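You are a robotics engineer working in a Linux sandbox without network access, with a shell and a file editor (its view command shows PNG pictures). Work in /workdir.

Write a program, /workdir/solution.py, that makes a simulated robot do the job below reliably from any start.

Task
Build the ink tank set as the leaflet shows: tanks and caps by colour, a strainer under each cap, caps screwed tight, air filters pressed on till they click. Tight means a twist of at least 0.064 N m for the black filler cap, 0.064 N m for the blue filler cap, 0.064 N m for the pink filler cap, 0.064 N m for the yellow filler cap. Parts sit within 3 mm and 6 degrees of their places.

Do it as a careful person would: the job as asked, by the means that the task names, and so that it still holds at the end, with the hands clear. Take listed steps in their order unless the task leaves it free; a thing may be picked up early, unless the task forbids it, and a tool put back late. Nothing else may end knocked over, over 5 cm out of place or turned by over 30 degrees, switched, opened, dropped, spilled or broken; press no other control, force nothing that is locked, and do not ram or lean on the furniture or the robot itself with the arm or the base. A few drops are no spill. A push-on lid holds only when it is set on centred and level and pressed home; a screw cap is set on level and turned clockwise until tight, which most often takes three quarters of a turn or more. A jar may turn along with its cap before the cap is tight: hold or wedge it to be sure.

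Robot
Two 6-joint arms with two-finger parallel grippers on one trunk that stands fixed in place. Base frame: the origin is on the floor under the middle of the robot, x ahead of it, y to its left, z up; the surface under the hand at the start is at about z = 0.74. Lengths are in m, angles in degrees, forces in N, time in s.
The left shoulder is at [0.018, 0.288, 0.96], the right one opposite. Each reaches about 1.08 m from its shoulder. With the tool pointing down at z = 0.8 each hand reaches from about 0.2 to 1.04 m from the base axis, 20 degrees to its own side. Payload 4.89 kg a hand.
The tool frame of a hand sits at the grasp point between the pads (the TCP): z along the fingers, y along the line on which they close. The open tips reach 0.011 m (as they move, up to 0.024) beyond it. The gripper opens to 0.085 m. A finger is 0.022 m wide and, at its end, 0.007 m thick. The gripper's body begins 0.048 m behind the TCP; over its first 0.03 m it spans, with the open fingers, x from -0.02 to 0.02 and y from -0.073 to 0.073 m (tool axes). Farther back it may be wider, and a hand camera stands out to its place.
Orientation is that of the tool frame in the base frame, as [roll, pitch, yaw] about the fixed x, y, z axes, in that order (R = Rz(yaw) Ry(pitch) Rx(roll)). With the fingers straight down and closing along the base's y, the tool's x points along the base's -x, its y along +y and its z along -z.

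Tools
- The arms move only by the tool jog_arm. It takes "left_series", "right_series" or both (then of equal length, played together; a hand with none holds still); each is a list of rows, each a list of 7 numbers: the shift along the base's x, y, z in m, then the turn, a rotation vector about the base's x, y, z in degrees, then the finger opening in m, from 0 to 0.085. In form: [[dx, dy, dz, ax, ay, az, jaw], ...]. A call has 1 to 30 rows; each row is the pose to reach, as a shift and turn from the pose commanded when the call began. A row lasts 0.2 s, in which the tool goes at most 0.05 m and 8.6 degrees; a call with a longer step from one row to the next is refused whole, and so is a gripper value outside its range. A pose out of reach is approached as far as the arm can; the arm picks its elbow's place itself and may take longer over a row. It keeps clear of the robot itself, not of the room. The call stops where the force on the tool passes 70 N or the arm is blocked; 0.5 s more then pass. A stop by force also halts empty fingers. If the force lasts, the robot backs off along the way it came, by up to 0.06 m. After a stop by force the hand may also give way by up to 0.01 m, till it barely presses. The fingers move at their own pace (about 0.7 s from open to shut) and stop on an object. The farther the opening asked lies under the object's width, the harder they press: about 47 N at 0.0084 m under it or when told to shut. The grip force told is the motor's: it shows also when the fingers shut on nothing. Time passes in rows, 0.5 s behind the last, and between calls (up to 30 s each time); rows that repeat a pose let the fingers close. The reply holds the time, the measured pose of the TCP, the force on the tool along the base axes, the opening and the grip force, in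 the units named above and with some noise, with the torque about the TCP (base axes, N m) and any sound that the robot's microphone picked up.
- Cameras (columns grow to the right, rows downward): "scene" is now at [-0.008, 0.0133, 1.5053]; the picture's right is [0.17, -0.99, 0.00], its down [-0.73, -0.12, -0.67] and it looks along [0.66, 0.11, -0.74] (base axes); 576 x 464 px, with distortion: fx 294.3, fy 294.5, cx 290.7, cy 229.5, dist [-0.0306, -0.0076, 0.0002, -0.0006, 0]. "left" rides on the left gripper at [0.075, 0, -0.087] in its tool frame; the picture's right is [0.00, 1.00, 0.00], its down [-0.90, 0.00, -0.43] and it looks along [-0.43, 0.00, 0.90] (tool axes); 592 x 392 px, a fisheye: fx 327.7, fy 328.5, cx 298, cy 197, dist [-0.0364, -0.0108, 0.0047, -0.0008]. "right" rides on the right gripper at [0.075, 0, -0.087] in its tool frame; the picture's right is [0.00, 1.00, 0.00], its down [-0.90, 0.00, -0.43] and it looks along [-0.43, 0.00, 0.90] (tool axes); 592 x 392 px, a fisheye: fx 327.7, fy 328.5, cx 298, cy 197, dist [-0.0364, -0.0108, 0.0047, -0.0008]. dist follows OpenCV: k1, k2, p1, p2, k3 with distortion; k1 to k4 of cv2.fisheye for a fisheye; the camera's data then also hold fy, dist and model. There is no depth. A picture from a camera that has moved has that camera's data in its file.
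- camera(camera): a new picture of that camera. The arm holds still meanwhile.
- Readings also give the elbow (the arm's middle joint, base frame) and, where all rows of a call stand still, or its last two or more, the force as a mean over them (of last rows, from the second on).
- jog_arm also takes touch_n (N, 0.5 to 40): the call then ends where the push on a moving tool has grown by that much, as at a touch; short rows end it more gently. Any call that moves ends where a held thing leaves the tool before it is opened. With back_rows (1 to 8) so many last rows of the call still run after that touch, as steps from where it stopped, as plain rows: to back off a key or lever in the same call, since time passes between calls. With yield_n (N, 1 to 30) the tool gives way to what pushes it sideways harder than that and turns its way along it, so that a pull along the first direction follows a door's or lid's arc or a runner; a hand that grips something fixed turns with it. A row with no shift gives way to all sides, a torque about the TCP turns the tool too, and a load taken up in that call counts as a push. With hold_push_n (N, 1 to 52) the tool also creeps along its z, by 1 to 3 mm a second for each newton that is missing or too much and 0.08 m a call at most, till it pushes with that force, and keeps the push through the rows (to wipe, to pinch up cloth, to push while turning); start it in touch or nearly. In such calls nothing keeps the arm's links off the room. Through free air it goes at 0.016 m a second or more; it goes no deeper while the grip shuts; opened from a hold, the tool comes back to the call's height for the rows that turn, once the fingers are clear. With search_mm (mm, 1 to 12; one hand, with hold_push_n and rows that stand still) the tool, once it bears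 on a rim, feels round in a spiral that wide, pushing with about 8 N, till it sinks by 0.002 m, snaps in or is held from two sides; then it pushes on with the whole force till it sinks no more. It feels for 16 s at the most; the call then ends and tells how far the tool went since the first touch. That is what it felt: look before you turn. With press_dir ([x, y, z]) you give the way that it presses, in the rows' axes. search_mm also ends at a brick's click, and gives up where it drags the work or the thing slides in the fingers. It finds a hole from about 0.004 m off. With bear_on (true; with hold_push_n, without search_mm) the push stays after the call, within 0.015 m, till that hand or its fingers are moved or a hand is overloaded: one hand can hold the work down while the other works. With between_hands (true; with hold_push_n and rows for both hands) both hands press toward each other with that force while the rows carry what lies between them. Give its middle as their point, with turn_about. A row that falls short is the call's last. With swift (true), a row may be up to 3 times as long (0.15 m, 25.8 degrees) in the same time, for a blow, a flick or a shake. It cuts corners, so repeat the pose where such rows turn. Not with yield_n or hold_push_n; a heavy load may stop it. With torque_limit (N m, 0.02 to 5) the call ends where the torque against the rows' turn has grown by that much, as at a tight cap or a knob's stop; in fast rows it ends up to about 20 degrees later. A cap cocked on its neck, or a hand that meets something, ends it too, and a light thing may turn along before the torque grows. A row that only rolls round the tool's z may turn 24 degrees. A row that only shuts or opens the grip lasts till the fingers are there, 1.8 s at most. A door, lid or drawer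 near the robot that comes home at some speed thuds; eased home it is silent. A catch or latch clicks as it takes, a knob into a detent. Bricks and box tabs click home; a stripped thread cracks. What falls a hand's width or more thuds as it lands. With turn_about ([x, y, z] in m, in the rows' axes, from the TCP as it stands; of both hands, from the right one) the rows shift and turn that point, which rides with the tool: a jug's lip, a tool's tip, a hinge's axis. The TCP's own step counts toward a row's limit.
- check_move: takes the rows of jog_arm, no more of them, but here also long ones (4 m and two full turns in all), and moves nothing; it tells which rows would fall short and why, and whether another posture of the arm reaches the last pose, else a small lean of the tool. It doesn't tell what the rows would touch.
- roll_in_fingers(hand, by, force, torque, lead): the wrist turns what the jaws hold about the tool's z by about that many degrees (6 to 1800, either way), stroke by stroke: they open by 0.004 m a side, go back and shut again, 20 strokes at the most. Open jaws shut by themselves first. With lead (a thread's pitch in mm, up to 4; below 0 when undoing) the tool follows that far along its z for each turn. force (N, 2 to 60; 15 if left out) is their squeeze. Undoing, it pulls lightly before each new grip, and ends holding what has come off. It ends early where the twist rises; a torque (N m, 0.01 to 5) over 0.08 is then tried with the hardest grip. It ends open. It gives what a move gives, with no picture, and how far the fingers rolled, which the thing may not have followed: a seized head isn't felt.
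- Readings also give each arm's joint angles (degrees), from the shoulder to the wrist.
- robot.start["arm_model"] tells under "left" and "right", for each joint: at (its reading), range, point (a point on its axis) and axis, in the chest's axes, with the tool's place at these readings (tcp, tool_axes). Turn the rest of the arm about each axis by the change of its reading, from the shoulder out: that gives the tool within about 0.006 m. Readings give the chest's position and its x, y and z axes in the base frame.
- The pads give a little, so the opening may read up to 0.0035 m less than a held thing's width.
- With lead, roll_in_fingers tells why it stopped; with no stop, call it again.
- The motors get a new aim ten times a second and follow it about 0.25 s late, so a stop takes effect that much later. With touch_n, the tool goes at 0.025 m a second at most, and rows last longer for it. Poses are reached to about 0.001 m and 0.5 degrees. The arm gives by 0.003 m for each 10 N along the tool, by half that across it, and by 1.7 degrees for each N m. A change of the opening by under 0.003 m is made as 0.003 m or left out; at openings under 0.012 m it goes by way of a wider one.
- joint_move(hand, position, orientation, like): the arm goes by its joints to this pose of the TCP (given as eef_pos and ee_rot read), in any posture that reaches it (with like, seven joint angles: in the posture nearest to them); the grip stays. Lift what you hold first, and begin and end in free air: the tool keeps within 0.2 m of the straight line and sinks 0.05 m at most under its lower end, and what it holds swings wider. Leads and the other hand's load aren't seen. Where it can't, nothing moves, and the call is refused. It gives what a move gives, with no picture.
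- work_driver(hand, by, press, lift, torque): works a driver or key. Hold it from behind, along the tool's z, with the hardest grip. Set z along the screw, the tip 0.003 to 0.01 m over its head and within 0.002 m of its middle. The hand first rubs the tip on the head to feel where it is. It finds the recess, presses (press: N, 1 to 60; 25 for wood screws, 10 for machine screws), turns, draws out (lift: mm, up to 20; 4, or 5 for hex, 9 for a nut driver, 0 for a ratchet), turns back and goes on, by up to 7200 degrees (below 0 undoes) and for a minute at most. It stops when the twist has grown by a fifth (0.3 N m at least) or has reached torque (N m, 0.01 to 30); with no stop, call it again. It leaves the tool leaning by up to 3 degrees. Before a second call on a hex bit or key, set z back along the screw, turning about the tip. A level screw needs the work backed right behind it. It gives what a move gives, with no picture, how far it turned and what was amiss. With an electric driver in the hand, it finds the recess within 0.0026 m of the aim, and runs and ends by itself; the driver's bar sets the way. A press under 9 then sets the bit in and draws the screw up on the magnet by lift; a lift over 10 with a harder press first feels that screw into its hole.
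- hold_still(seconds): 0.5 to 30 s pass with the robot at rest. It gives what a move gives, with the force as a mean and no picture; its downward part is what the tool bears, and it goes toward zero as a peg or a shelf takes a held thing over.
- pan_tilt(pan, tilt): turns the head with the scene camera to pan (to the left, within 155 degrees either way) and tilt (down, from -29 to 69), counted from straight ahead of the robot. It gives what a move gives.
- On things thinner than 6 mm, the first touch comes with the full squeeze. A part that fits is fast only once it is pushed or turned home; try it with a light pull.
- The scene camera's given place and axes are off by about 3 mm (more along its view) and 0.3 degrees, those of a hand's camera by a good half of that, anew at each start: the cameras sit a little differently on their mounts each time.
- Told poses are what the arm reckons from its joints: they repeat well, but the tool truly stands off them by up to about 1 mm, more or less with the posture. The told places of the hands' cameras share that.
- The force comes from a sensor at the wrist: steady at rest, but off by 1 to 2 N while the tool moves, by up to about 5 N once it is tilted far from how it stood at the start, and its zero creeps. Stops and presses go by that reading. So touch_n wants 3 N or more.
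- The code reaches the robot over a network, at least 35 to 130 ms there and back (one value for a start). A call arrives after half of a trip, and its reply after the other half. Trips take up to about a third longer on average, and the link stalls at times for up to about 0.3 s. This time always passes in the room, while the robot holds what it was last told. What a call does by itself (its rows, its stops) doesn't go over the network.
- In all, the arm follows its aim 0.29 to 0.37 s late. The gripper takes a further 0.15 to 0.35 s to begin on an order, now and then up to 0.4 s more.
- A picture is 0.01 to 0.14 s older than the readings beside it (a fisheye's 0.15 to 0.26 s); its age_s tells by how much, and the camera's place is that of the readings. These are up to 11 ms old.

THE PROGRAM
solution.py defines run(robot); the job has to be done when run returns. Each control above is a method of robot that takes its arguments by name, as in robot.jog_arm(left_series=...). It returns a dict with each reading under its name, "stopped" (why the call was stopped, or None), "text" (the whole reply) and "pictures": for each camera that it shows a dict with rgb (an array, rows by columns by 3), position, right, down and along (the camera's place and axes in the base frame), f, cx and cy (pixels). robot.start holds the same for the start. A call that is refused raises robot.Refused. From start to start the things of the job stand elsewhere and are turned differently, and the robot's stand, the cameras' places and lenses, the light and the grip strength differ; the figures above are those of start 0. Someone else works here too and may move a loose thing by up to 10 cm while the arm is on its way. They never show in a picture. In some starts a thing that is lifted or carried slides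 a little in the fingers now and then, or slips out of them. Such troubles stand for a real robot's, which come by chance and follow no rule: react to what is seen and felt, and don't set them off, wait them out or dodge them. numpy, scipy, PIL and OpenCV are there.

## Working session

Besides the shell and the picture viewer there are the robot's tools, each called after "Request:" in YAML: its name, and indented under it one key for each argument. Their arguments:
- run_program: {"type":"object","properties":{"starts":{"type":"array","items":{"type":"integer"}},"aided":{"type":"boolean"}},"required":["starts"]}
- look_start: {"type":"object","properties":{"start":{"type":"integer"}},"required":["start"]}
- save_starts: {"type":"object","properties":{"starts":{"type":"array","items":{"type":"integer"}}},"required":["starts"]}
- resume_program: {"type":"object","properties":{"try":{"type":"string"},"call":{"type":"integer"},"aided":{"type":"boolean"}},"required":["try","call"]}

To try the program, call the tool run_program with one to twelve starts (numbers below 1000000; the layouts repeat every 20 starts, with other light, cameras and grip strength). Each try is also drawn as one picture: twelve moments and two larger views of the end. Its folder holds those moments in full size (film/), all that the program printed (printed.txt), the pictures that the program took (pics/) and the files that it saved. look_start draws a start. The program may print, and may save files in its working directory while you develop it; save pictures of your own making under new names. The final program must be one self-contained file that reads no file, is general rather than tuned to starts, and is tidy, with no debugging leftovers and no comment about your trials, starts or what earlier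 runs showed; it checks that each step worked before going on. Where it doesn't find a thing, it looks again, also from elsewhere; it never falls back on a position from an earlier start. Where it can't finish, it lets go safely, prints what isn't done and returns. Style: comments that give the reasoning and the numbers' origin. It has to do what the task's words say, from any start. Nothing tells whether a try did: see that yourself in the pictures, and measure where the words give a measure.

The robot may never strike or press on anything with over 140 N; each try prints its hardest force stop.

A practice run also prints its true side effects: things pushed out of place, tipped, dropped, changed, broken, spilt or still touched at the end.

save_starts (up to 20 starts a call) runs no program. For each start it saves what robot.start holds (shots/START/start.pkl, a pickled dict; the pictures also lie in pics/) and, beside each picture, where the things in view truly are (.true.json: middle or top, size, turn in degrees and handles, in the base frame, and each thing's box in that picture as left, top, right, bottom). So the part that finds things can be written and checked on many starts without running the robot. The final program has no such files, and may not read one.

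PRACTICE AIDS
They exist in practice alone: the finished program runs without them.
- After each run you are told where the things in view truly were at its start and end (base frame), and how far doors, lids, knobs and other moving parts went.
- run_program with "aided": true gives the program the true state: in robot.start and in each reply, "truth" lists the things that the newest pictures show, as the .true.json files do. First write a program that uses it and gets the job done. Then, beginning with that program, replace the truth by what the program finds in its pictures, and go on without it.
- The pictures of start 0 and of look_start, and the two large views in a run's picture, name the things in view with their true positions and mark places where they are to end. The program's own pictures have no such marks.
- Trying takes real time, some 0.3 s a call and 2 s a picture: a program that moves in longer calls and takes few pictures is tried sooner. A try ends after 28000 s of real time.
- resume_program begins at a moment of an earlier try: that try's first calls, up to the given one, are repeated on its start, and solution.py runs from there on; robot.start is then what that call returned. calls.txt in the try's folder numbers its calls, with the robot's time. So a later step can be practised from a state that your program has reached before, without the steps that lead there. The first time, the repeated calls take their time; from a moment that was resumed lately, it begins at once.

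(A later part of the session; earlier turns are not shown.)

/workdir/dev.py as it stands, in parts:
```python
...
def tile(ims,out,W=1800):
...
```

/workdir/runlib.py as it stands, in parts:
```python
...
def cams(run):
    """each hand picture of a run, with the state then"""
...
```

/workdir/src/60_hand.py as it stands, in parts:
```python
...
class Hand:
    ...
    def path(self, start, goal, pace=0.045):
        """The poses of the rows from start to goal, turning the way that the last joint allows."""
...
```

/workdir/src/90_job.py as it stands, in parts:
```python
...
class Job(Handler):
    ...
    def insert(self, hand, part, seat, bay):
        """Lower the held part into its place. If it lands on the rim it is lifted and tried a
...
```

```bash
cd /workdir; python3 summ.py runs/015_*; cat t_why.py; cat t_plan.py; cat runlib.py dev.py
```

```text
== runs/015_start34 END real 1577 cpu 119 calls 550
        at strainer None
 tan:1
  blue tank 1 t99 p1: L111 SLIDE (-0.3 -0.1 68.7) [  0.7  -0.5 179.8]
 tan:1
  yellow tank 3 t171 p2: L151 relocate
 pla:1 str:1 str:1
  strainer 2 t356 p1: L318 relocate
  strainer 3 t428 p1: L369 find; L370 survey; L433 relocate
 cap:1 cap:1
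  pink cap 2 t722 p1: L606 !the pink cap isn't where it was; L640 SLIDE (-0.4 0.1 33.4) [ 0.  -0.2  0. ]
 cap:1 fil:1 fil:1
  air filter 2 t982 p1: L844 SLIDE (-0.8 0.1 30.8) [-0.2  0.2 -0. ]
  air filter 3 t1022 p1: L867 relocate

== runs/015_start35 END real 1567 cpu 89 calls 543
 tan:1
  blue tank 1 t103 p1: L81 relocate
 tan:1 tan:1
  cover plate t248 p1: L217 SLIDE (0.3 0.3 22.0) [   0.3   -0.2 -179.8]
 str:1 str:1
  strainer 2 t369 p1: L301 relocate
  strainer 3 t444 p1: L355 relocate
 cap:1 cap:1 cap:1 cap:1 fil:1 fil:1 fil:1
  air filter 3 t980 p5: L752 relocate; L785 SLIDE (-4.0 -1.5 38.2) [-0.1  3.8 -0. ]

== runs/015_start36 END real 1678 cpu 92 calls 584

  black tank 0 t26 p1: L54 relocate
  blue tank 1 t137 p1: L103 relocate
 tan:1
  yellow tank 3 t250 p1: L181 relocate
 pla:1 str:1 str:1
  strainer 2 t438 p1: L329 relocate; L339 !the strainer isn't where it was
  strainer 3 t495 p1: L372 relocate
 cap:1
  blue cap 1 t660 p1: L480 relocate
 cap:1 cap:1 fil:1 fil:1 fil:1
  air filter 3 t1099 p7: L790 relocate; L825 SLIDE (-1.9 -0.4 34.4) [0.2 2.7 0. ]

== runs/015_start37 END real 1411 cpu 78 calls 473
 tan:1 tan:1 tan:1
  yellow tank 3 t177 p1: L135 relocate
 pla:1 str:1 str:1 str:1 str:1 cap:1 cap:1 cap:1 cap:1 fil:1 fil:1 fil:1 fil:1
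== runs/015_start38 END real 1528 cpu 86 calls 533
 tan:1
  blue tank 1 t103 p1: L81 relocate
 tan:5
  yellow tank 3 t222 p1: L264 SLIDE (-0.1 0.8 70.4) [-0.  -0.2 -0. ]
  cover plate t258 p1: L306 SLIDE (-0.5 0.8 20.9) [-0.   0.1 -0.2]
 str:1 str:1 str:1
  strainer 3 t414 p1: L417 relocate
 cap:1 cap:1 cap:1
  yellow cap 3 t754 p1: L696 !there was nothing to touch
 fil:1
  air filter 1 t919 p1: L804 SLIDE (-0.4 0.8 34.7) [-0.1  0.4  0. ]
 fil:1 fil:1
== runs/015_start39 END real 1434 cpu 83 calls 512

  black tank 0 t24 p1: L54 relocate
  blue tank 1 t130 p1: L102 relocate
  pink tank 2 t207 p1: L152 relocate
 tan:1 pla:1 str:1 str:1 str:1 str:1 cap:1 cap:1 cap:1 cap:1 fil:1 fil:1
  air filter 2 t892 p1: L695 !the air filter isn't where it was
 fil:1
== runs/015_start40 END real 1421 cpu 463 calls 430

  black tank 0 t24 p39: L54 relocate; L88 heard thud; L89 !the black tank slipped out of the fingers; L93 find; L133 SLIDE (-0.9 -0.4 56.6) [ -3.1   0.5 179.8]; L152 SLIDE (0.3 -0.3 57.3) [ -0.7   0.6 179.9]; L171 SLIDE (0.0 -0.3 56.6) [ -1.7   0.8 179.7]; L226 SLIDE (0.3 -0.3 57.5) [ -0.6   0.7 179.8]; ...19 more; L708 find; L713 relocate
  blue tank 1 t465 p0: L774 heard thud, thud; L775 !the blue tank slipped out of the fingers; L777 heard thud; L779 find; L792 survey; L855 !the blue tank can't be found; L857 find; L870 survey; ...15 more; L1323 !the blue tank can't be found; L1324 Stopped: the blue tank can't be found

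== runs/015_start41 END real 604 cpu 109 calls 149
 tan:2
  blue tank 1 t104 p2: L84 relocate
  pink tank 2 t189 p0: L153 relocate; L167 heard thud; L168 !the pink tank slipped out of the fingers; L172 find; L185 relocate; L194 !the pink tank isn't where it was; L198 find; L203 relocate; ...15 more; L302 !the pink tank isn't where it was; L303 Stopped: the pink tank isn't where it was

== runs/015_start42 END real 1456 cpu 77 calls 543

  black tank 0 t26 p1: L54 relocate; L87 SLIDE (-0.3 -0.1 75.0) [ -0.3   0.3 -90.1]
  blue tank 1 t139 p1: L120 relocate
 tan:1 tan:1 pla:1 str:1 str:1 str:1
  strainer 3 t433 p1: L354 relocate; L385 !the strainer isn't where it was; L389 relocate
 cap:1 cap:1 cap:1 cap:1 fil:1 fil:1 fil:1 fil:1
== runs/015_start43 END real 1670 cpu 87 calls 560
 tan:1
  blue tank 1 t103 p1: L81 relocate
 tan:1 tan:1 pla:1 str:1 str:1
  strainer 2 t378 p1: L285 relocate; L317 SLIDE (6.1 2.1 43.8) [-0.  18.6 -0. ]
  strainer 3 t454 p1: L352 relocate
 cap:1 cap:1 cap:1 cap:1 fil:1
  air filter 1 t919 p1: L705 !the air filter didn't click; L723 !the air filter didn't click
  air filter 2 t999 p1: L746 relocate; L778 SLIDE (-2.6 2.1 36.4) [0.1 3.1 0. ]
  air filter 3 t1087 p1: L821 relocate; L831 !the air filter isn't where it was

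== runs/015_start44 END real 1558 cpu 83 calls 534

  black tank 0 t25 p1: L54 relocate; L105 SLIDE (-0.4 -0.1 68.5) [ 0.2 -0.3  0.1]
  blue tank 1 t134 p1: L118 relocate
 tan:1
  yellow tank 3 t241 p2: L228 SLIDE (-0.0 0.2 68.8) [-0.1 -0.1  0.1]
 pla:1 str:1 str:1
  strainer 2 t403 p1: L339 relocate
  strainer 3 t478 p1: L390 relocate
 cap:1 cap:1 cap:1 cap:1 fil:1 fil:1 fil:1 fil:1
== runs/015_start45 END real 1698 cpu 95 calls 612
 tan:1 tan:1 tan:1
  yellow tank 3 t181 p1: L135 relocate
 pla:5
  strainer 0 t335 p1: L300 relocate
  strainer 1 t411 p1: L351 relocate
  strainer 2 t484 p1: L402 relocate; L412 !the strainer isn't where it was; L416 relocate
  strainer 3 t571 p1: L466 relocate
  black cap 0 t645 p1: L520 relocate
  blue cap 1 t774 p1: L599 relocate
 cap:1
  yellow cap 3 t986 p1: L735 relocate
 fil:1 fil:1 fil:1 fil:1
from runlib import *
import pickle,types,sys
def bench_from(run):
    b=Bench(); L=[l for l in open(run+'/printed.txt').read().split('\n') if l.startswith('    at ')][:len(b.parts)]
    for p,l in zip(b.parts,L):
        if 'None' in l: continue
        v=num(l); q=standing(np.array(v[:2])*MM,v[3],v[2]*MM)
        b.put(p,q@turn(x=-30) if p is b.leaflet else q); b.seen_at.append(q[:2,3])
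    return b
start=pickle.load(open('shots/0/start.pkl','rb'))
if __name__=='__main__':
  for s,k in ((36,0),(39,0),(40,0),(42,0),(44,0),(35,1),(43,1)):
    j=Job(types.SimpleNamespace(start=start)); b=j.bench=bench_from('runs/015_start%d'%s); p=b.tanks[k]; h=j.left
    goal=b.holder.pose@shift(BAYS[k]*MM,0,8*MM)
    print(s,P3(p.pose))
    for g in grips_on(p,h,[0]):
        t=p.pose@g.tool; u=raised(goal@g.tool,.02)
        print('   yaw %.0f pick roll %.0f room %.0f | goal roll %.0f room %.0f'%(tool_yaw(g.tool),h.roll(t),room_for(b,h,t,g.width,p)*1000,h.roll(u),room_for(b,h,u,g.width,p,b.holder)*1000))
from t_survey import *
import pickle,types,os
def bench_for(s):
    run={0:'012_start0'}.get(s) or ('010_start%d'%s if s<30 else '014_start%d'%s)
    f='v/bench%d.pkl'%s
    if not os.path.exists(f):
        b=Bench(); b.locate(survey_views('runs/'+run)); pickle.dump([p.pose for p in b.parts],open(f,'wb'))
    b=Bench()
    for p,q in zip(b.parts,pickle.load(open(f,'rb'))):
        b.put(p,q)
        if q is not None: b.seen_at.append(q[:2,3])
    return b
class Sim(Job):
    def pick(self,part,grip):
        self.log.append('%s%.0f/%.0f'%(grip.hand.name[0],tool_lean(part.pose@grip.tool),room_for(self.bench,grip.hand,part.pose@grip.tool,grip.width,part)*1000)); self.g=grip; self.p=part
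    def set_down(self,hand):
        pose=next(itertools.chain(*[self.places_for(self.p,self.g,u,4) for u in (True,False)])); self.bench.put(self.p,pose); self.log.append('>%.0f(%.0f)'%(lean_of(pose),tool_lean(pose@self.g.tool)))
    def find(self,part): raise Setback('lost')
rng=np.random.default_rng(int(sys.argv[1])); start=pickle.load(open('shots/0/start.pkl','rb'))
bad=0;n=0
for s in map(int,sys.argv[2:]):
  for k in range(14):
    j=Sim(types.SimpleNamespace(start=start)); b=j.bench=bench_for(s); j.log=[]
    steps=list(j.steps()); m=rng.choice([0,1,2,3,4,5,6,8,9,11,13,16])
    for parts,bay in steps[:m]:
        p=[q for q in parts if q.seat is None][0]; p.seat=shift((0 if bay is None else BAYS[bay])*MM,*np.array(p.way.seat)*MM)
    b.put(b.holder,b.holder.pose)
    parts,bay=steps[m]; p=[q for q in parts if q.seat is None][0]; seat=shift((0 if bay is None else BAYS[bay])*MM,*np.array(p.way.seat)*MM)
    for _ in range(500):
        r=p.rests[rng.integers(1,len(p.rests))] if rng.random()<0.8 else np.eye(4)
        a=rng.uniform(0,7); pose=standing(p.trace[:2]+rng.uniform(0,.11)*np.array([np.cos(a),np.sin(a)]),rng.uniform(0,360))@r
        pts=carry(pose,np.r_[p.corners,p.corners/2+p.corners.mean(0)/2])
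        if b.gaps(pts,p).min()>0.008 and pose[0,3]<0.93: break
    b.put(p,pose); t0=time.time(); n+=1
    try: j.fetch(j.hand_for(seat),[p],seat); res='ok'
    except Setback as e: res='FAIL '+str(e); bad+=1
    if res!='ok' or len(j.log)>5 or time.time()-t0>8: print(s,p.name,P3(pose),' '.join(j.log),res,'%.0fs'%(time.time()-t0),flush=True)
print(bad,n)
from dev import *
import re
def num(s): return [float(x) for x in re.findall(r'-?\d+\.?\d*(?:e-?\d+)?',s)]
def H4(s):
    v=num(s); p=turn(*v[3:6])@DOWN; p[:3,3]=np.array(v[:3])*MM; return p
def mkpart(name):
    w=name.split()
    return make_plate() if 'plate' in name else make_filter() if 'filter' in name else make_strainer() if 'strainer' in name else make_cap(w[0]) if 'cap' in name else make_tank(w[0])
def cams(run):
    """each hand picture of a run, with the state then"""
    L=open(f'{run}/printed.txt').read().split('\n'); files=[f for f in sorted(glob.glob(f'{run}/pics/*.png'),key=lambda f:int(f.split('/')[-1].split('_')[0])) if not f.split('/')[-1].startswith('000') and 'scene' not in f]
    out=[]; part=None; w=85; mounts={}; ref=held=None; h='l'
    for i,l in enumerate(L):
        m=re.match(r">> (pick|insert|inspect) \[(.*)\]",l)
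        if m: part=[x for x in re.findall(r"'([^']*)'",m[2]) if x and x not in('left','right')][0]
        m=re.search(r' w([\d.]+)/',l)
        if m: w=float(m[1])
        if l.startswith('    mount'): M=np.eye(4); M[:3]=np.reshape(num(l),(3,4)); mounts[h]=M
        if l.startswith('    held'): held,ref=[H4(x) for x in l.split('ref')]
        if ' cam ' in l:
            fits=[]; j=i+1; h=l.split()[1]
            while j<len(L) and L[j].startswith(('    fit','    SLIDE')): fits.append(L[j]); j+=1
            out.append(dict(n=int(l.split()[0][1:]),hand=h,who=l.split()[3],file=files[len(out)],fits=fits,part=part,w=w,line=i+1,mount=mounts.get(h,CAM),ref=ref,held=held,loaded=any('fit_in_fingers' in f for f in fits)))
    for a,b in zip(out,out[1:]):
        if a['loaded'] and 'pick' in a['who']: a['ref'],a['held']=b['ref'],b['held']
    return out
def rv(c):
    p=load(c['file']); tool=told_pose(p)@inv(CAM); v=View(p,tool@c['mount'],[(gripper_shape(c['w']*MM),tool)]); v.tool=tool; return v
import glob, json, numpy as np, cv2
for f in sorted(glob.glob('/workdir/src/*.py')): exec(compile(open(f).read(),f,'exec'))
from lib import load
CAM=np.eye(4); _a=np.radians(25.46); CAM[:3,:3]=np.array([[0,1,0],[-np.cos(_a),0,-np.sin(_a)],[-np.sin(_a),0,np.cos(_a)]]).T; CAM[:3,3]=[0.075,0,-0.087]
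def lv(png,mount=None,opening=0.085):
    p=load(png); v=View(p,told_pose(p) if mount is None else told_pose(p)@mount); v.told=told_pose(p)
    if v.fisheye: v.tool=v.told@inv(CAM); v.cover=[(gripper_shape(opening),v.tool)]
    return v
def draw(v,items,scale=4,crop=True,pad=14,gamma=1.0,others=()):
    im=cv2.resize((255*(np.clip(v.rgb,0,255)[:,:,::-1]/255)**gamma).astype(np.uint8),None,fx=scale,fy=scale,interpolation=cv2.INTER_CUBIC); A=[]
    for shape,pose in items:
        P,px,n,mix=expected_edges(v,shape,pose,others); o,s=find_edges(v,px,n,mix,2); A.append(px)
        for p,oo,ss in zip(px,o,s):
            cv2.circle(im,tuple(int(round(c)) for c in (p+0.5)*scale-0.5),1,(0,255,0) if abs(oo)<1 and ss>EDGE_CONTRAST else (0,0,255),-1)
    if crop and len(np.concatenate(A)):
        A=np.concatenate(A); lo=np.maximum((A.min(0)-pad)*scale,0).astype(int); hi=((A.max(0)+pad)*scale).astype(int)
        im=im[lo[1]:hi[1],lo[0]:hi[0]]
    return im
def tile(ims,out,W=1800):
    rows=[];cur=[];w=0
    for i in ims:
        if w+i.shape[1]>W and cur: rows.append(cur);cur=[];w=0
        cur.append(i[:,:W]);w+=i.shape[1]
    rows.append(cur); H=[max(i.shape[0] for i in r) for r in rows]
    M=np.zeros((sum(H),max(sum(i.shape[1] for i in r) for r in rows),3),np.uint8);y=0
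    for r,h in zip(rows,H):
        x=0
        for i in r: M[y:y+i.shape[0],x:x+i.shape[1]]=i;x+=i.shape[1]
        y+=h
    cv2.imwrite(out,M)
def P3(p): return '(%.1f %.1f %.1f) yaw %.2f lean %.2f'%(*(p[:3,3]*1000),yaw_of(p),lean_of(p))
np.set_printoptions(precision=2,suppress=True,linewidth=160)
def plane(v,pose,w,h,res=0.2,st=10):
    """picture of the plane z=0 of pose, x in w, y in h (mm)"""
    xs=np.arange(w[0],w[1],res); ys=np.arange(h[1],h[0],-res)
    P=carry(pose,np.stack(np.broadcast_arrays(xs[None,:],ys[:,None],0.0),-1)*MM)
    im=cv2.remap(v.rgb,v.pixels(P).astype(np.float32),None,cv2.INTER_CUBIC).clip(0,255).astype(np.uint8)[:,:,::-1].copy()
    for x in np.arange(np.ceil(w[0]/st)*st,w[1],st):
        for y in np.arange(np.ceil(h[0]/st)*st,h[1],st):
            cv2.circle(im,(int((x-w[0])/res),int((h[1]-y)/res)),1,(0,0,255) if x and y else(0,255,0),-1)
    return im
```

```bash
cd /workdir; sed -n '54,92p;760,780p' runs/015_start40/printed.txt | cut -c1-260; echo ......; sed -n '153,200p' runs/015_start41/printed.txt | cut -c1-260
```

```text
>> relocate ['black tank'] cpu 66
>> pick ['black tank', ''] cpu 66
  #27 r383 t68 l travel<pick<relocate n12  -> (629.4 548.5 889.5) y6.4 l0.1 F[ 0.1 -0.4  0.9] Tz0.000 w48.5/48.0 g0 
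  #28 r384 t70 l travel<pick<relocate n6 {'touch_n': 6} -> (629.7 548.9 865.6) y6.5 l0.1 F[-0.2 -0.1  1.2] Tz0.020 w48.5/48.0 g0 
  #29 l cam look<pick<relocate r385
    fit confirm<sight<pick 0.98/247 [-1.62  0.45 -0.06  0.04 -0.12  0.11] (629.3 547.4 739.9) y96.6 l0.2
  #30 r385 t71 l pick<relocate<fetch n1  -> (629.9 547.0 865.6) y6.5 l0.1 F[ 0.2 -0.1  0.9] Tz0.010 w48.5/48.0 g0 
  #31 r387 t74 l pick<relocate<fetch n15 {'touch_n': 5} -> (629.6 547.1 809.4) y6.5 l0.1 F[0.  0.  0.6] Tz0.010 w48.5/48.0 g0 
  #32 r388 t77 l set_jaw<pick<relocate n3  -> (629.6 547.0 809.5) y6.5 l0.1 F[ 0.1 -0.4  0.8] Tz0.010 w35.9/30.0 g22 
  #33 l cam look<pick<relocate r389
    fit fit_in_fingers<pick<relocate 0.93/185 [-0.33  0.08 -0.81  0.91 -0.17  0.04] (629.3 546.9 739.1) y96.6 l1.0
  #34 r391 t79 l pick<relocate<fetch n5  -> (629.2 547.1 865.5) y6.5 l0.1 F[-0.5  0.1  0. ] Tz-0.020 w35.9/30.0 g22 
    held (-0.1 -0.4 69.6) [ -0.1  -0.  -90.1] ref (0.3 -0.2 70.4) [ -1.    0.5 -90.1]
>> set_down ['left'] cpu 66
  #35 r393 t82 l travel<set_down<relocate n13  -> (821.8 220.2 937.0) y-5.0 l0.3 F[-0.6  0.2  0.3] Tz-0.010 w35.9/30.0 g22 
  #36 l cam look<look<set_down r394
  #37 r395 t83 l travel<set_down<relocate n2  -> (821.8 220.3 936.7) y-4.9 l0.3 F[-0.6  0.3  0.5] Tz0.000 w35.9/30.0 g23 
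  #38 r399 t89 l travel<set_down<relocate n25 {'touch_n': 6} -> (822.1 220.6 819.7) y-4.9 l0.1 F[0.2 0.  1.1] Tz0.020 w35.9/30.0 g23 
  #39 r401 t92 l set_down<relocate<fetch n16 {'touch_n': 4} -> (822.4 220.6 809.2) y-4.9 l0.1 F[ 0.5 -0.1  1.5] Tz0.010 w35.9/30.0 g22 ['stopped in row 13 (left hand']
  #40 r402 t94 l set_jaw<let_go<set_down n3  -> (822.4 220.6 809.3) y-4.9 l0.1 F[0.1 0.  1.2] Tz0.020 w48.1/47.9 g0 
  #41 r403 t95 l rise<set_down<relocate n4  -> (821.9 220.7 889.5) y-4.9 l0.1 F[ 0.  -0.1  0.1] Tz0.010 w48.1/47.9 g0 
>> pick ['black tank', ''] cpu 67
  #42 r405 t99 l travel<pick<fetch n13  -> (822.4 220.2 884.9) y-94.9 l0.2 F[-0.1 -0.4  1.1] Tz-0.020 w68.0/68.0 g0 
  #43 r405 t101 l travel<pick<fetch n6 {'touch_n': 6} -> (822.2 220.0 862.0) y-94.8 l0.2 F[-0.3 -0.1  1.1] Tz0.010 w68.0/68.0 g0 
  #44 l cam look<pick<fetch r406
    fit confirm<sight<pick 0.94/253 [ 1.15  0.4  -0.18 -0.02 -0.05 -0.1 ] (821.9 220.9 739.8) y85.0 l0.1
  #45 r407 t102 l pick<fetch n1  -> (822.3 221.1 862.3) y-94.8 l0.2 F[-0.1 -0.3  0.5] Tz0.000 w68.0/68.0 g0 
  #46 r408 t105 l pick<fetch n15 {'touch_n': 5} -> (821.5 221.1 805.9) y-94.8 l0.2 F[-0.3 -0.5  0.8] Tz0.010 w68.0/68.0 g0 
  #47 r409 t107 l set_jaw<pick<fetch n3  -> (821.4 221.2 806.0) y-94.8 l0.1 F[-0.4 -0.3  1.3] Tz0.020 w56.0/50.0 g25 
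  #48 l cam look<pick<fetch r411
    fit fit_in_fingers<pick<fetch 0.96/168 [-0.1   0.46 -0.91 -0.07 -0.75  0.16] (820.9 220.9 738.9) y85.2 l0.8
  #49 r412 t109 l pick<fetch n5  -> (821.6 220.7 861.6) y-94.9 l0.4 F[-0.2 -0.7 -0.3] Tz0.010 w56.0/50.0 g22 
    held (-0.3 -0.4 66.2) [  -0.2   -0.2 -180. ] ref (-0.2 -0.3 67.1) [  -1.4   -0.3 -180. ]
>> insert ['left', 'black tank', '', 0] cpu 67
  #50 r414 t111 l travel<view_set<insert n28  -> (774.8 243.5 934.3) y-35.1 l0.2 F[-0.1 -0.2  1. ] Tz-0.010 w48.8/50.0 g0 ['heard: thud', 'stopped in row 10 (left hand): the held thing left the tool; the commanded pose is now the measured one']
Again, since the black tank slipped out of the fingers
>> free_hands [] cpu 67
  #51 r415 t113 l set_jaw<let_go<free_hands n3  -> (774.7 243.5 934.5) y-35.2 l0.2 F[ 0.  -0.2  0.8] Tz-0.010 w60.8/60.8 g0 
  #52 r415 t114 l rise<free_hands n1  -> (774.7 243.5 934.5) y-35.2 l0.2 F[0.  0.1 1. ] Tz-0.010 w60.8/60.8 g0 
>> install ['blue tank', 1] cpu 81
>> pick ['blue tank', ''] cpu 81
  #250 r737 t468 l travel<pick<fetch n12  -> (603.6 430.6 885.7) y90.9 l0.4 F[ 0.2 -0.2  0.2] Tz0.010 w68.0/68.0 g0 
  #251 r737 t470 l travel<pick<fetch n6 {'touch_n': 6} -> (603.4 430.5 862.1) y90.8 l0.3 F[-0.4 -0.1  1.4] Tz0.020 w68.0/68.0 g0 
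  #252 l cam look<pick<fetch r738
    fit confirm<sight<pick 0.98/292 [ 2.48 -2.68 -0.15  0.08  0.07 -3.14] (606.4 432.9 739.9) y88.0 l0.1
  #253 r739 t471 l pick<fetch n1  -> (606.4 432.9 862.1) y88.1 l0.3 F[-0.6  0.3  0.6] Tz0.010 w68.0/68.0 g0 
  #254 r740 t475 l pick<fetch n15 {'touch_n': 5} -> (606.7 432.8 806.5) y88.0 l0.3 F[-0.1  0.1  0.9] Tz0.000 w68.0/68.0 g0 
  #255 r741 t477 l set_jaw<pick<fetch n3  -> (606.8 432.7 806.7) y88.0 l0.3 F[-0.3  0.7  4.8] Tz0.010 w56.0/50.0 g25 
  #256 l cam look<pick<fetch r742
    fit fit_in_fingers<pick<fetch 0.96/184 [ 0.37 -0.35 -0.94  0.24  0.55  0.12] (607.1 433.2 738.9) y88.1 l0.7
  #257 r743 t478 l pick<fetch n5  -> (606.1 433.1 862.2) y88.0 l0.4 F[ 0.  -0.1  0.1] Tz-0.010 w56.0/50.0 g22 
    held (-0.0 -0.7 66.8) [ 0.   0.4 -0.1] ref (-0.2 -0.4 67.8) [-0.2  1.  -0.1]
>> insert ['left', 'blue tank', '', 1] cpu 82
  #258 r745 t481 l travel<view_set<insert n26  -> (625.6 357.6 935.0) y46.5 l0.2 F[-0.4  1.1  0.7] Tz0.020 w48.8/50.0 g0 ['heard: thud, thud', 'stopped in row 8 (left hand): the held thing left the tool; the commanded pose is now the measured one']
Again, since the blue tank slipped out of the fingers
>> free_hands [] cpu 82
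  #259 r745 t482 l set_jaw<let_go<free_hands n3  -> (625.8 357.6 935.1) y46.5 l0.1 F[-0.5  0.9  0.6] Tz0.020 w60.8/60.8 g0 ['heard: thud']
  #260 r746 t483 l rise<free_hands n1  -> (625.8 357.6 935.1) y46.6 l0.1 F[-0.4  0.9  0.5] Tz0.020 w60.8/60.8 g0 
>> find ['blue tank'] cpu 82
  #261 r747 t486 l travel<find<fetch n9  -> (626.3 357.2 1000.1) y7.2 l15.1 F[-0.5  0.4  0.7] Tz-0.010 w84.7/85.0 g0 
......
>> relocate ['pink tank'] cpu 60
>> pick ['pink tank', ''] cpu 60
  #84 r466 t193 l travel<pick<relocate n12  -> (459.5 533.7 889.3) y-43.8 l0.1 F[-0.1  0.   0.2] Tz0.000 w48.0/48.0 g0 
  #85 r467 t195 l travel<pick<relocate n6 {'touch_n': 6} -> (459.7 534.0 865.7) y-43.8 l0.1 F[-0.2  0.3  0.2] Tz0.010 w48.0/48.0 g0 
  #86 l cam look<pick<relocate r468
    fit confirm<sight<pick 1.00/310 [-1.79 -1.16 -0.1  -0.09 -0.03 -0.11] (460.1 536.0 739.9) y-133.7 l0.2
  #87 r469 t196 l pick<relocate<fetch n1  -> (460.5 536.0 866.1) y-43.8 l0.1 F[-0.4  0.3  0.3] Tz0.010 w48.0/48.0 g0 
  #88 r470 t200 l pick<relocate<fetch n15 {'touch_n': 5} -> (460.0 535.5 809.9) y-43.8 l0.1 F[-0.4  0.4  0.2] Tz0.010 w48.0/48.0 g0 
  #89 r472 t202 l set_jaw<pick<relocate n3  -> (461.0 535.9 809.8) y-43.8 l0.1 F[-0.2 -0.2  0.3] Tz0.000 w36.0/30.0 g23 
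  #90 l cam look<pick<relocate r473
    fit fit_in_fingers<pick<relocate 0.88/275 [-0.21  0.36  0.23 -0.16  0.03 -0.32] (460.9 536.2 740.1) y-134.0 l0.4
  #91 r475 t204 l pick<relocate<fetch n5  -> (460.4 535.8 865.6) y-43.8 l0.6 F[-0.1  0.1 -0.4] Tz-0.010 w36.0/30.0 g24 
    held (-0.2 0.1 69.9) [ 0.2 -0.  90.2] ref (0.2 0.1 69.7) [ 0.3  0.2 90.2]
>> set_down ['left'] cpu 61
  #92 r477 t207 l travel<set_down<relocate n19  -> (433.2 252.3 938.2) y37.0 l0.1 F[-0.2 -0.1  0.6] Tz0.010 w29.1/30.0 g0 ['heard: thud', 'stopped in row 13 (left hand): the held thing left the tool; the commanded pose is now the measured one']
Again, since the pink tank slipped out of the fingers
>> free_hands [] cpu 61
  #93 r478 t209 l set_jaw<let_go<free_hands n3  -> (433.2 252.4 938.2) y37.0 l0.1 F[-0.2  0.2  0.5] Tz0.010 w41.3/41.1 g0 
  #94 r478 t210 l rise<free_hands n1  -> (433.2 252.4 938.2) y37.0 l0.1 F[-0.1  0.1  0.4] Tz0.000 w41.3/41.1 g0 
>> find ['pink tank'] cpu 61
  #95 r480 t213 l travel<find<fetch n9  -> (433.6 252.7 1000.5) y-4.9 l15.0 F[ 0.1  0.  -0.4] Tz-0.020 w85.3/85.0 g0 
  #96 l cam look<look<find r481
>> locate [''] cpu 61
    at pink tank None
  #97 r483 t217 l travel<find<fetch n12  -> (434.0 252.2 1000.3) y64.6 l15.0 F[-0.7 -0.2  0.6] Tz0.000 w85.3/85.0 g0 
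  #98 l cam look<look<find r484
>> locate [''] cpu 61
    at pink tank None
  #99 r488 t223 l travel<find<fetch n21  -> (433.0 252.7 999.9) y-75.2 l15.0 F[-0.3 -0.4 -0.5] Tz-0.020 w85.3/85.0 g0 
  #100 l cam look<look<find r488
>> locate [''] cpu 62
    at pink tank (589.8 281.1 758.0) y167.6 l90.0
>> relocate ['pink tank'] cpu 67
>> pick ['pink tank', ''] cpu 67
  #101 r497 t231 l travel<pick<relocate n11  -> (647.7 276.6 885.0) y-4.6 l0.3 F[-0.1  0.5  0.2] Tz0.010 w68.4/68.0 g0 
  #102 r499 t236 l travel<pick<relocate n17 {'touch_n': 6} -> (647.6 276.4 805.7) y-4.6 l0.2 F[-0.1  0.1  0.5] Tz0.020 w68.4/68.0 g0 
  #103 l cam look<pick<relocate r500
    fit confirm<sight<pick 0.38/165 [-0.03 -2.6   0.77 -1.58 -0.07 -0.01] (590.3 278.4 758.0) y-16.9 l89.9
    fit confirm<sight<pick 0.25/171 [ 0.02 -9.46 -5.09 -5.24  0.01  0.  ] (583.9 272.1 758.0) y165.6 l90.0
>> locate [''] cpu 68
    at pink tank None
Again, since the pink tank isn't where it was
>> free_hands [] cpu 70
  #104 r504 t240 l set_jaw<let_go<free_hands n3  -> (647.7 276.4 805.8) y-4.6 l0.2 F[-0.3  0.1  0.8] Tz0.010 w80.4/80.4 g0 
  #105 r505 t241 l rise<free_hands n3  -> (647.6 276.4 881.2) y-4.6 l0.0 F[-0.5 -0.3  0.1] Tz0.000 w80.4/80.4 g0 
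>> find ['pink tank'] cpu 70
  #106 r506 t244 l travel<find<fetch n6  -> (589.4 280.6 999.8) y-0.7 l14.8 F[ 0.  -0.4 -0.7] Tz-0.020 w85.3/85.0 g0 
  #107 l cam look<look<find r507
```

```bash
cd /workdir; grep -l "slipped" runs/*/printed.txt | head -30; grep -n "slipped" runs/01[2-5]*/printed.txt | cut -c1-150
```

```text
runs/014_start31/printed.txt
runs/015_start40/printed.txt
runs/015_start41/printed.txt
runs/014_start31/printed.txt:189:Again, since the pink tank slipped out of the fingers
runs/014_start31/printed.txt:212:Again, since the pink tank slipped out of the fingers
runs/014_start31/printed.txt:326:Again, since the pink tank slipped out of the fingers
runs/015_start40/printed.txt:89:Again, since the black tank slipped out of the fingers
runs/015_start40/printed.txt:704:Again, since the black tank slipped out of the fingers
runs/015_start40/printed.txt:775:Again, since the blue tank slipped out of the fingers
runs/015_start41/printed.txt:168:Again, since the pink tank slipped out of the fingers
```

```bash
cd /workdir; export OMP_NUM_THREADS=1 OPENBLAS_NUM_THREADS=1; ls runs/015_start41 runs/015_start41/film | head -40; cat > /tmp/a.py <<'E'
import sys; sys.path.insert(0,'/workdir')
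from runlib import *
cs=cams('runs/015_start41')
ims=[]
for c in cs:
    if c['n'] in (90,96,98,100,103,107):
        im=cv2.imread(c['file']); cv2.putText(im,str(c['n']),(10,30),0,1,(0,0,255),2); ims.append(im)
tile(ims,'v/a.png')
E
python3 /tmp/a.py
```

```text
runs/015_start41:
calls.txt
film
film.png
pics
printed.txt
solution.py

runs/015_start41/film:
00_0s.png
01_20s.png
02_70s.png
03_82s.png
04_104s.png
05_131s.png
06_159s.png
07_189s.png
08_231s.png
09_258s.png
10_313s.png
11_355s.png
```

View /workdir/v/a.png

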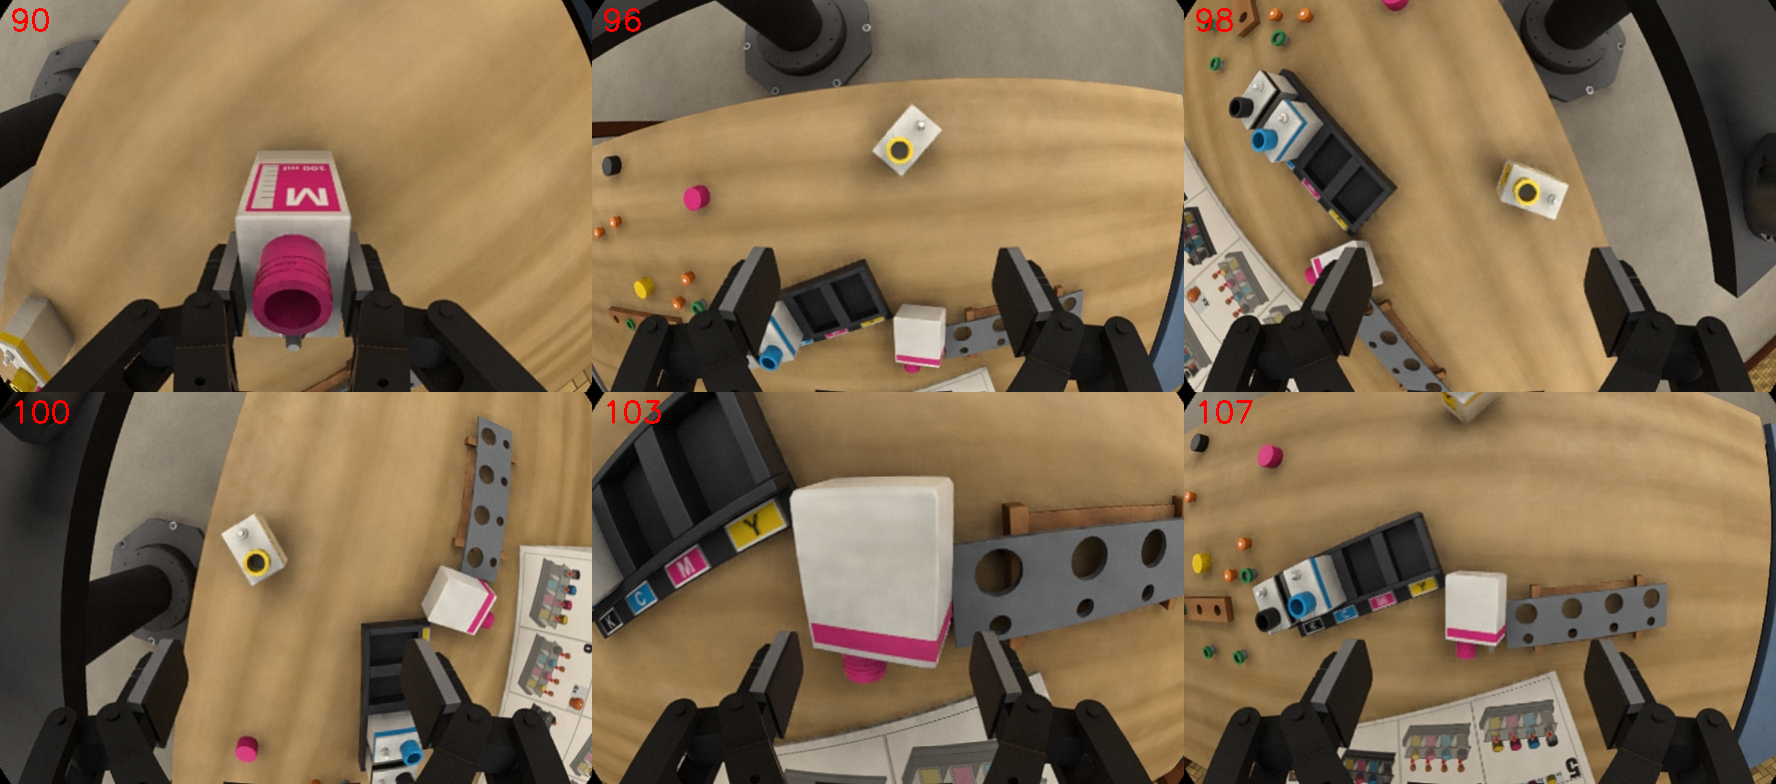

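```bash
cd /workdir; sed -n '768,812p' runs/015_start35/printed.txt | cut -c1-230; echo ......; sed -n '305,325p' runs/015_start43/printed.txt | cut -c1-230
```

```text
  #498 r1465 t1004 r travel<set_down<relocate n12  -> (731.8 60.6 899.5) y26.0 l0.2 F[ 0.1 -0.3  0.2] Tz-0.040 w17.5/10.2 g24 
  #499 r cam look<look<set_down r1466
    fit fit_in_fingers<look<set_down 0.44/64 [ 0.46 -0.41 -0.63  0.07 -0.51  0.  ] (733.5 59.9 867.6) y26.0 l4.2
    fit fit_in_fingers<look<set_down 0.86/65 [ 2.49 -0.43  1.44  0.07  2.7  -0.  ] (735.2 60.7 863.8) y26.0 l1.1
    fit fit_in_fingers<look<set_down 0.00/62 [ 0.37 -1.11 -1.98  0.19  0.44 -0.  ] (733.8 59.3 854.2) y26.0 l3.3
    fit fit_in_fingers<look<set_down 0.85/65 [-2.61 -0.47 -6.4   0.05  3.46 -0.  ] (736.5 61.4 861.6) y26.0 l0.6
    fit fit_in_fingers<look<set_down 0.32/65 [ 3.27  0.02  5.02 -0.02 -1.83 -0.  ] (730.1 58.7 873.4) y26.0 l5.5
    fit fit_in_fingers<look<set_down 0.33/61 [-2.22  0.04  1.18  0.03  3.79 -0.  ] (733.7 60.5 869.2) y26.0 l14.9
    fit fit_in_fingers<look<set_down 0.30/63 [-0.17  0.01  4.17  0.01  6.62 -0.  ] (734.6 60.9 866.7) y26.0 l12.1
    fit fit_in_fingers<look<set_down 0.16/61 [ 2.49 -0.02  1.97  0.    2.95 -0.  ] (737.5 62.3 859.5) y26.0 l15.7
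    fit fit_in_fingers<look<set_down 0.28/61 [-2.63 -0.11 -4.    0.02 -4.39 -0.  ] (740.3 63.6 864.2) y25.9 l23.1
    fit fit_in_fingers<look<set_down 0.35/62 [ 1.81 -0.07  4.    0.01  3.58 -0.  ] (731.0 59.0 873.2) y26.0 l15.1
    fit fit_in_fingers<look<set_down 0.50/68 [-0.21 -0.2  -0.29  0.05 -3.59  0.  ] (729.6 58.2 868.2) y26.0 l7.8
    fit fit_in_fingers<look<set_down 0.41/68 [ 0.55 -0.24  3.56  0.07 -2.6   0.  ] (731.0 58.9 865.9) y26.0 l8.7
    fit fit_in_fingers<look<set_down 0.35/69 [ 1.26 -0.31  6.15  0.08  1.71  0.  ] (732.1 59.3 862.3) y26.0 l13.1
    fit fit_in_fingers<look<set_down 0.30/70 [-1.06 -0.03 -5.13  0.01 -3.59  0.  ] (733.3 60.3 863.7) y26.0 l7.8
    fit fit_in_fingers<look<set_down 0.36/69 [ 0.77 -0.1   4.14  0.02 -0.63  0.  ] (725.8 56.5 872.4) y26.0 l10.7
    SLIDE air filter (-0.2 -1.1 31.6) [-0.1  0.3  0. ] -> (-4.0 -1.5 38.2) [-0.1  3.8 -0. ]
  #500 r1467 t1006 r travel<set_down<relocate n2  -> (726.2 57.3 906.4) y25.9 l3.5 F[ 1.5 -0.5  0.2] Tz-0.020 w17.5/10.2 g23 
  #501 r1473 t1012 r travel<set_down<relocate n25 {'touch_n': 6} -> (726.2 57.5 788.0) y26.4 l3.9 F[ 0.4 -0.8  0.5] Tz-0.010 w17.5/10.2 g23 
  #502 r1477 t1015 r set_down<relocate<fetch n16 {'touch_n': 4} -> (726.0 57.3 771.7) y26.4 l3.9 F[1.1 0.2 1.1] Tz-0.020 w17.5/10.2 g23 ['stopped in row 16 (right han']
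  #503 r1478 t1017 r set_jaw<let_go<set_down n3  -> (726.0 57.3 771.7) y26.4 l3.9 F[1.1 0.  0.8] Tz-0.030 w29.0/29.5 g0 
  #504 r1479 t1019 r rise<set_down<relocate n5  -> (725.6 57.4 892.2) y26.4 l3.9 F[ 1.1 -0.2  0.3] Tz-0.020 w29.0/29.5 g0 
>> pick ['air filter', ''] cpu 88
  #505 r1483 t1023 r travel<pick<fetch n18  -> (469.6 -599.5 1079.9) y-0.1 l0.3 F[ 1.  -0.4  0.5] Tz-0.020 w29.0/29.5 g0 
  #506 r1485 t1028 l travel<pick<fetch n16  -> (732.4 58.4 892.7) y-19.1 l0.3 F[-0.1  0.6  0. ] Tz-0.020 w28.7/29.2 g0 
  #507 r1488 t1033 l travel<pick<fetch n21 {'touch_n': 6} -> (732.2 59.1 793.4) y-19.1 l0.4 F[-0.1  1.1  0.1] Tz-0.010 w28.7/29.2 g0 
  #508 l cam look<pick<fetch r1489
    fit confirm<sight<pick 0.99/80 [-1.86  1.13 -0.03 -0.01 -0.01  0.  ] (730.3 59.1 740.0) y26.2 l0.0
  #509 r1490 t1034 l pick<fetch n1  -> (730.4 59.5 793.8) y-19.1 l0.3 F[ 0.2  1.  -0.1] Tz-0.030 w28.7/29.2 g0 
  #510 r1491 t1036 l pick<fetch n6 {'touch_n': 5} -> (730.3 59.0 772.1) y-18.6 l0.3 F[0.2 0.7 0.2] Tz-0.010 w28.7/29.2 g0 
  #511 r1492 t1038 l set_jaw<pick<fetch n3  -> (730.3 59.0 772.3) y-18.6 l0.3 F[0.2 0.7 0.8] Tz0.000 w17.2/10.2 g25 
  #512 l cam look<pick<fetch r1493
    fit fit_in_fingers<pick<fetch 0.97/59 [ 0.69  0.18 -0.57 -0.04 -0.13 -0.  ] (730.9 58.9 739.4) y-18.6 l0.1
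  #513 r1494 t1039 l pick<fetch n2  -> (730.2 59.0 792.8) y-18.6 l0.3 F[ 0.4  1.1 -0.4] Tz-0.020 w17.2/10.2 g24 
    held (-0.3 0.2 32.3) [-0.2 -0.2 -0. ] ref (-0.7 0.2 32.9) [-0.2 -0.3  0. ]
>> insert ['left', 'air filter', '', 3] cpu 88
  #514 r1497 t1042 l travel<view_set<insert n13  -> (651.6 148.0 900.8) y-79.3 l0.3 F[0.1 0.8 0.2] Tz-0.020 w17.2/10.2 g25 
  #515 l cam look<look<view_set r1498
    fit confirm<sight<view_set 0.85/1217 [-0.14  0.26 -0.1   0.09  0.11  0.06] (725.1 183.2 739.9) y-169.2 l0.1
    fit insert 0.90/20 [ 0.82 -0.06 -0.    0.    0.    0.  ] (647.7 168.5 748.0) y-169.2 l0.0
  #516 r1500 t1044 l travel<insert n2  -> (651.3 151.1 900.7) y-79.3 l0.3 F[ 0.1  0.3 -0.4] Tz-0.010 w17.2/10.2 g25 
  #517 r1502 t1046 l travel<insert n8 {'touch_n': 6} -> (650.3 150.6 867.3) y-79.3 l0.3 F[-0.3  0.8  0. ] Tz-0.020 w17.2/10.2 g25 
  #518 r1505 t1048 l insert n13 {'touch_n': 4} -> (650.3 150.6 863.0) y-79.3 l0.3 F[-0.5  0.8  0.5] Tz-0.020 w17.2/10.2 g25 ['stopped in row 7 (left hand)']
  #519 l cam look<look<insert r1506
......
    fit fit_in_fingers<look<set_down 0.74/103 [-1.53  0.94 -4.61 -0.17 -1.89 -0.  ] (674.4 253.3 865.0) y39.4 l0.7
    fit fit_in_fingers<look<set_down 0.40/106 [ 0.92  0.29  4.47 -0.05  3.2   0.  ] (668.1 247.3 869.9) y39.4 l4.4
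    fit fit_in_fingers<look<set_down 0.63/103 [-1.21  0.88 -3.34 -0.2  11.4   0.02] (675.4 254.0 864.5) y39.4 l2.4
    fit fit_in_fingers<look<set_down 0.52/101 [ 0.92  0.66  0.21 -0.19  8.98  0.02] (678.1 255.9 862.8) y39.5 l4.8
    fit fit_in_fingers<look<set_down 0.13/100 [ 1.27  0.13  3.12 -0.01 -0.13 -0.  ] (679.7 256.6 860.1) y39.5 l13.9
    fit fit_in_fingers<look<set_down 0.44/101 [-0.69  0.69 -8.5  -0.17  3.54  0.01] (681.2 258.5 861.6) y39.5 l10.2
    fit fit_in_fingers<look<set_down 0.68/103 [ 2.94  0.91 -0.99 -0.17 12.76  0.02] (673.7 252.7 865.7) y39.4 l1.1
    fit fit_in_fingers<look<set_down 0.41/106 [-0.85  0.32  1.62 -0.07 -9.13 -0.01] (667.0 246.4 870.3) y39.4 l7.1
    fit fit_in_fingers<look<set_down 0.44/106 [ -0.83   0.41   5.49  -0.11 -10.59  -0.01] (669.4 248.5 868.4) y39.4 l5.7
    fit fit_in_fingers<look<set_down 0.20/111 [ 0.39 -0.05  4.08  0.01  1.4  -0.  ] (671.9 249.9 861.1) y39.4 l17.6
    fit fit_in_fingers<look<set_down 0.12/110 [-0.07  0.05  0.19 -0.    0.51  0.  ] (671.8 250.0 870.8) y39.4 l16.7
    fit fit_in_fingers<look<set_down 0.36/107 [-0.04  0.41  6.09 -0.05 -6.56 -0.  ] (664.2 244.2 872.3) y39.4 l9.7
    SLIDE strainer (8.5 1.1 40.6) [-0.2 20.1  0. ] -> (6.1 2.1 43.8) [-0.  18.6 -0. ]
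  #186 r666 t406 r travel<set_down<relocate n2  -> (666.4 242.7 912.0) y39.4 l18.4 F[ 0.8  1.5 -0.9] Tz-0.030 w20.2/16.0 g17 
  #187 r671 t412 r travel<set_down<relocate n25 {'touch_n': 6} -> (666.9 243.3 793.4) y39.4 l18.5 F[ 0.7  1.  -0.5] Tz0.000 w20.2/16.0 g17 
  #188 r674 t415 r set_down<relocate<fetch n15 {'touch_n': 4} -> (666.6 242.9 781.4) y39.4 l18.5 F[0.3 1.6 0.5] Tz-0.040 w20.2/16.0 g18 ['stopped in row 14 (right han']
  #189 r675 t417 r set_jaw<let_go<set_down n3  -> (666.6 242.9 781.4) y39.4 l18.4 F[ 0.1  1.3 -0.8] Tz-0.040 w32.4/32.2 g0 
  #190 r676 t419 r rise<set_down<relocate n5  -> (666.1 243.0 893.8) y39.4 l18.4 F[ 0.5  1.2 -1.3] Tz-0.020 w32.4/32.2 g0 
>> pick ['strainer', ''] cpu 71
  #191 r678 t424 r travel<pick<fetch n21  -> (470.1 -600.1 1080.0) y-0.3 l0.4 F[ 0.1  0.4 -0.5] Tz0.020 w32.4/32.2 g0 
  #192 r679 t427 l travel<pick<fetch n11  -> (671.1 248.9 891.7) y-5.9 l0.3 F[-0.3 -0.1  0.1] Tz0.030 w32.0/32.2 g0 
```

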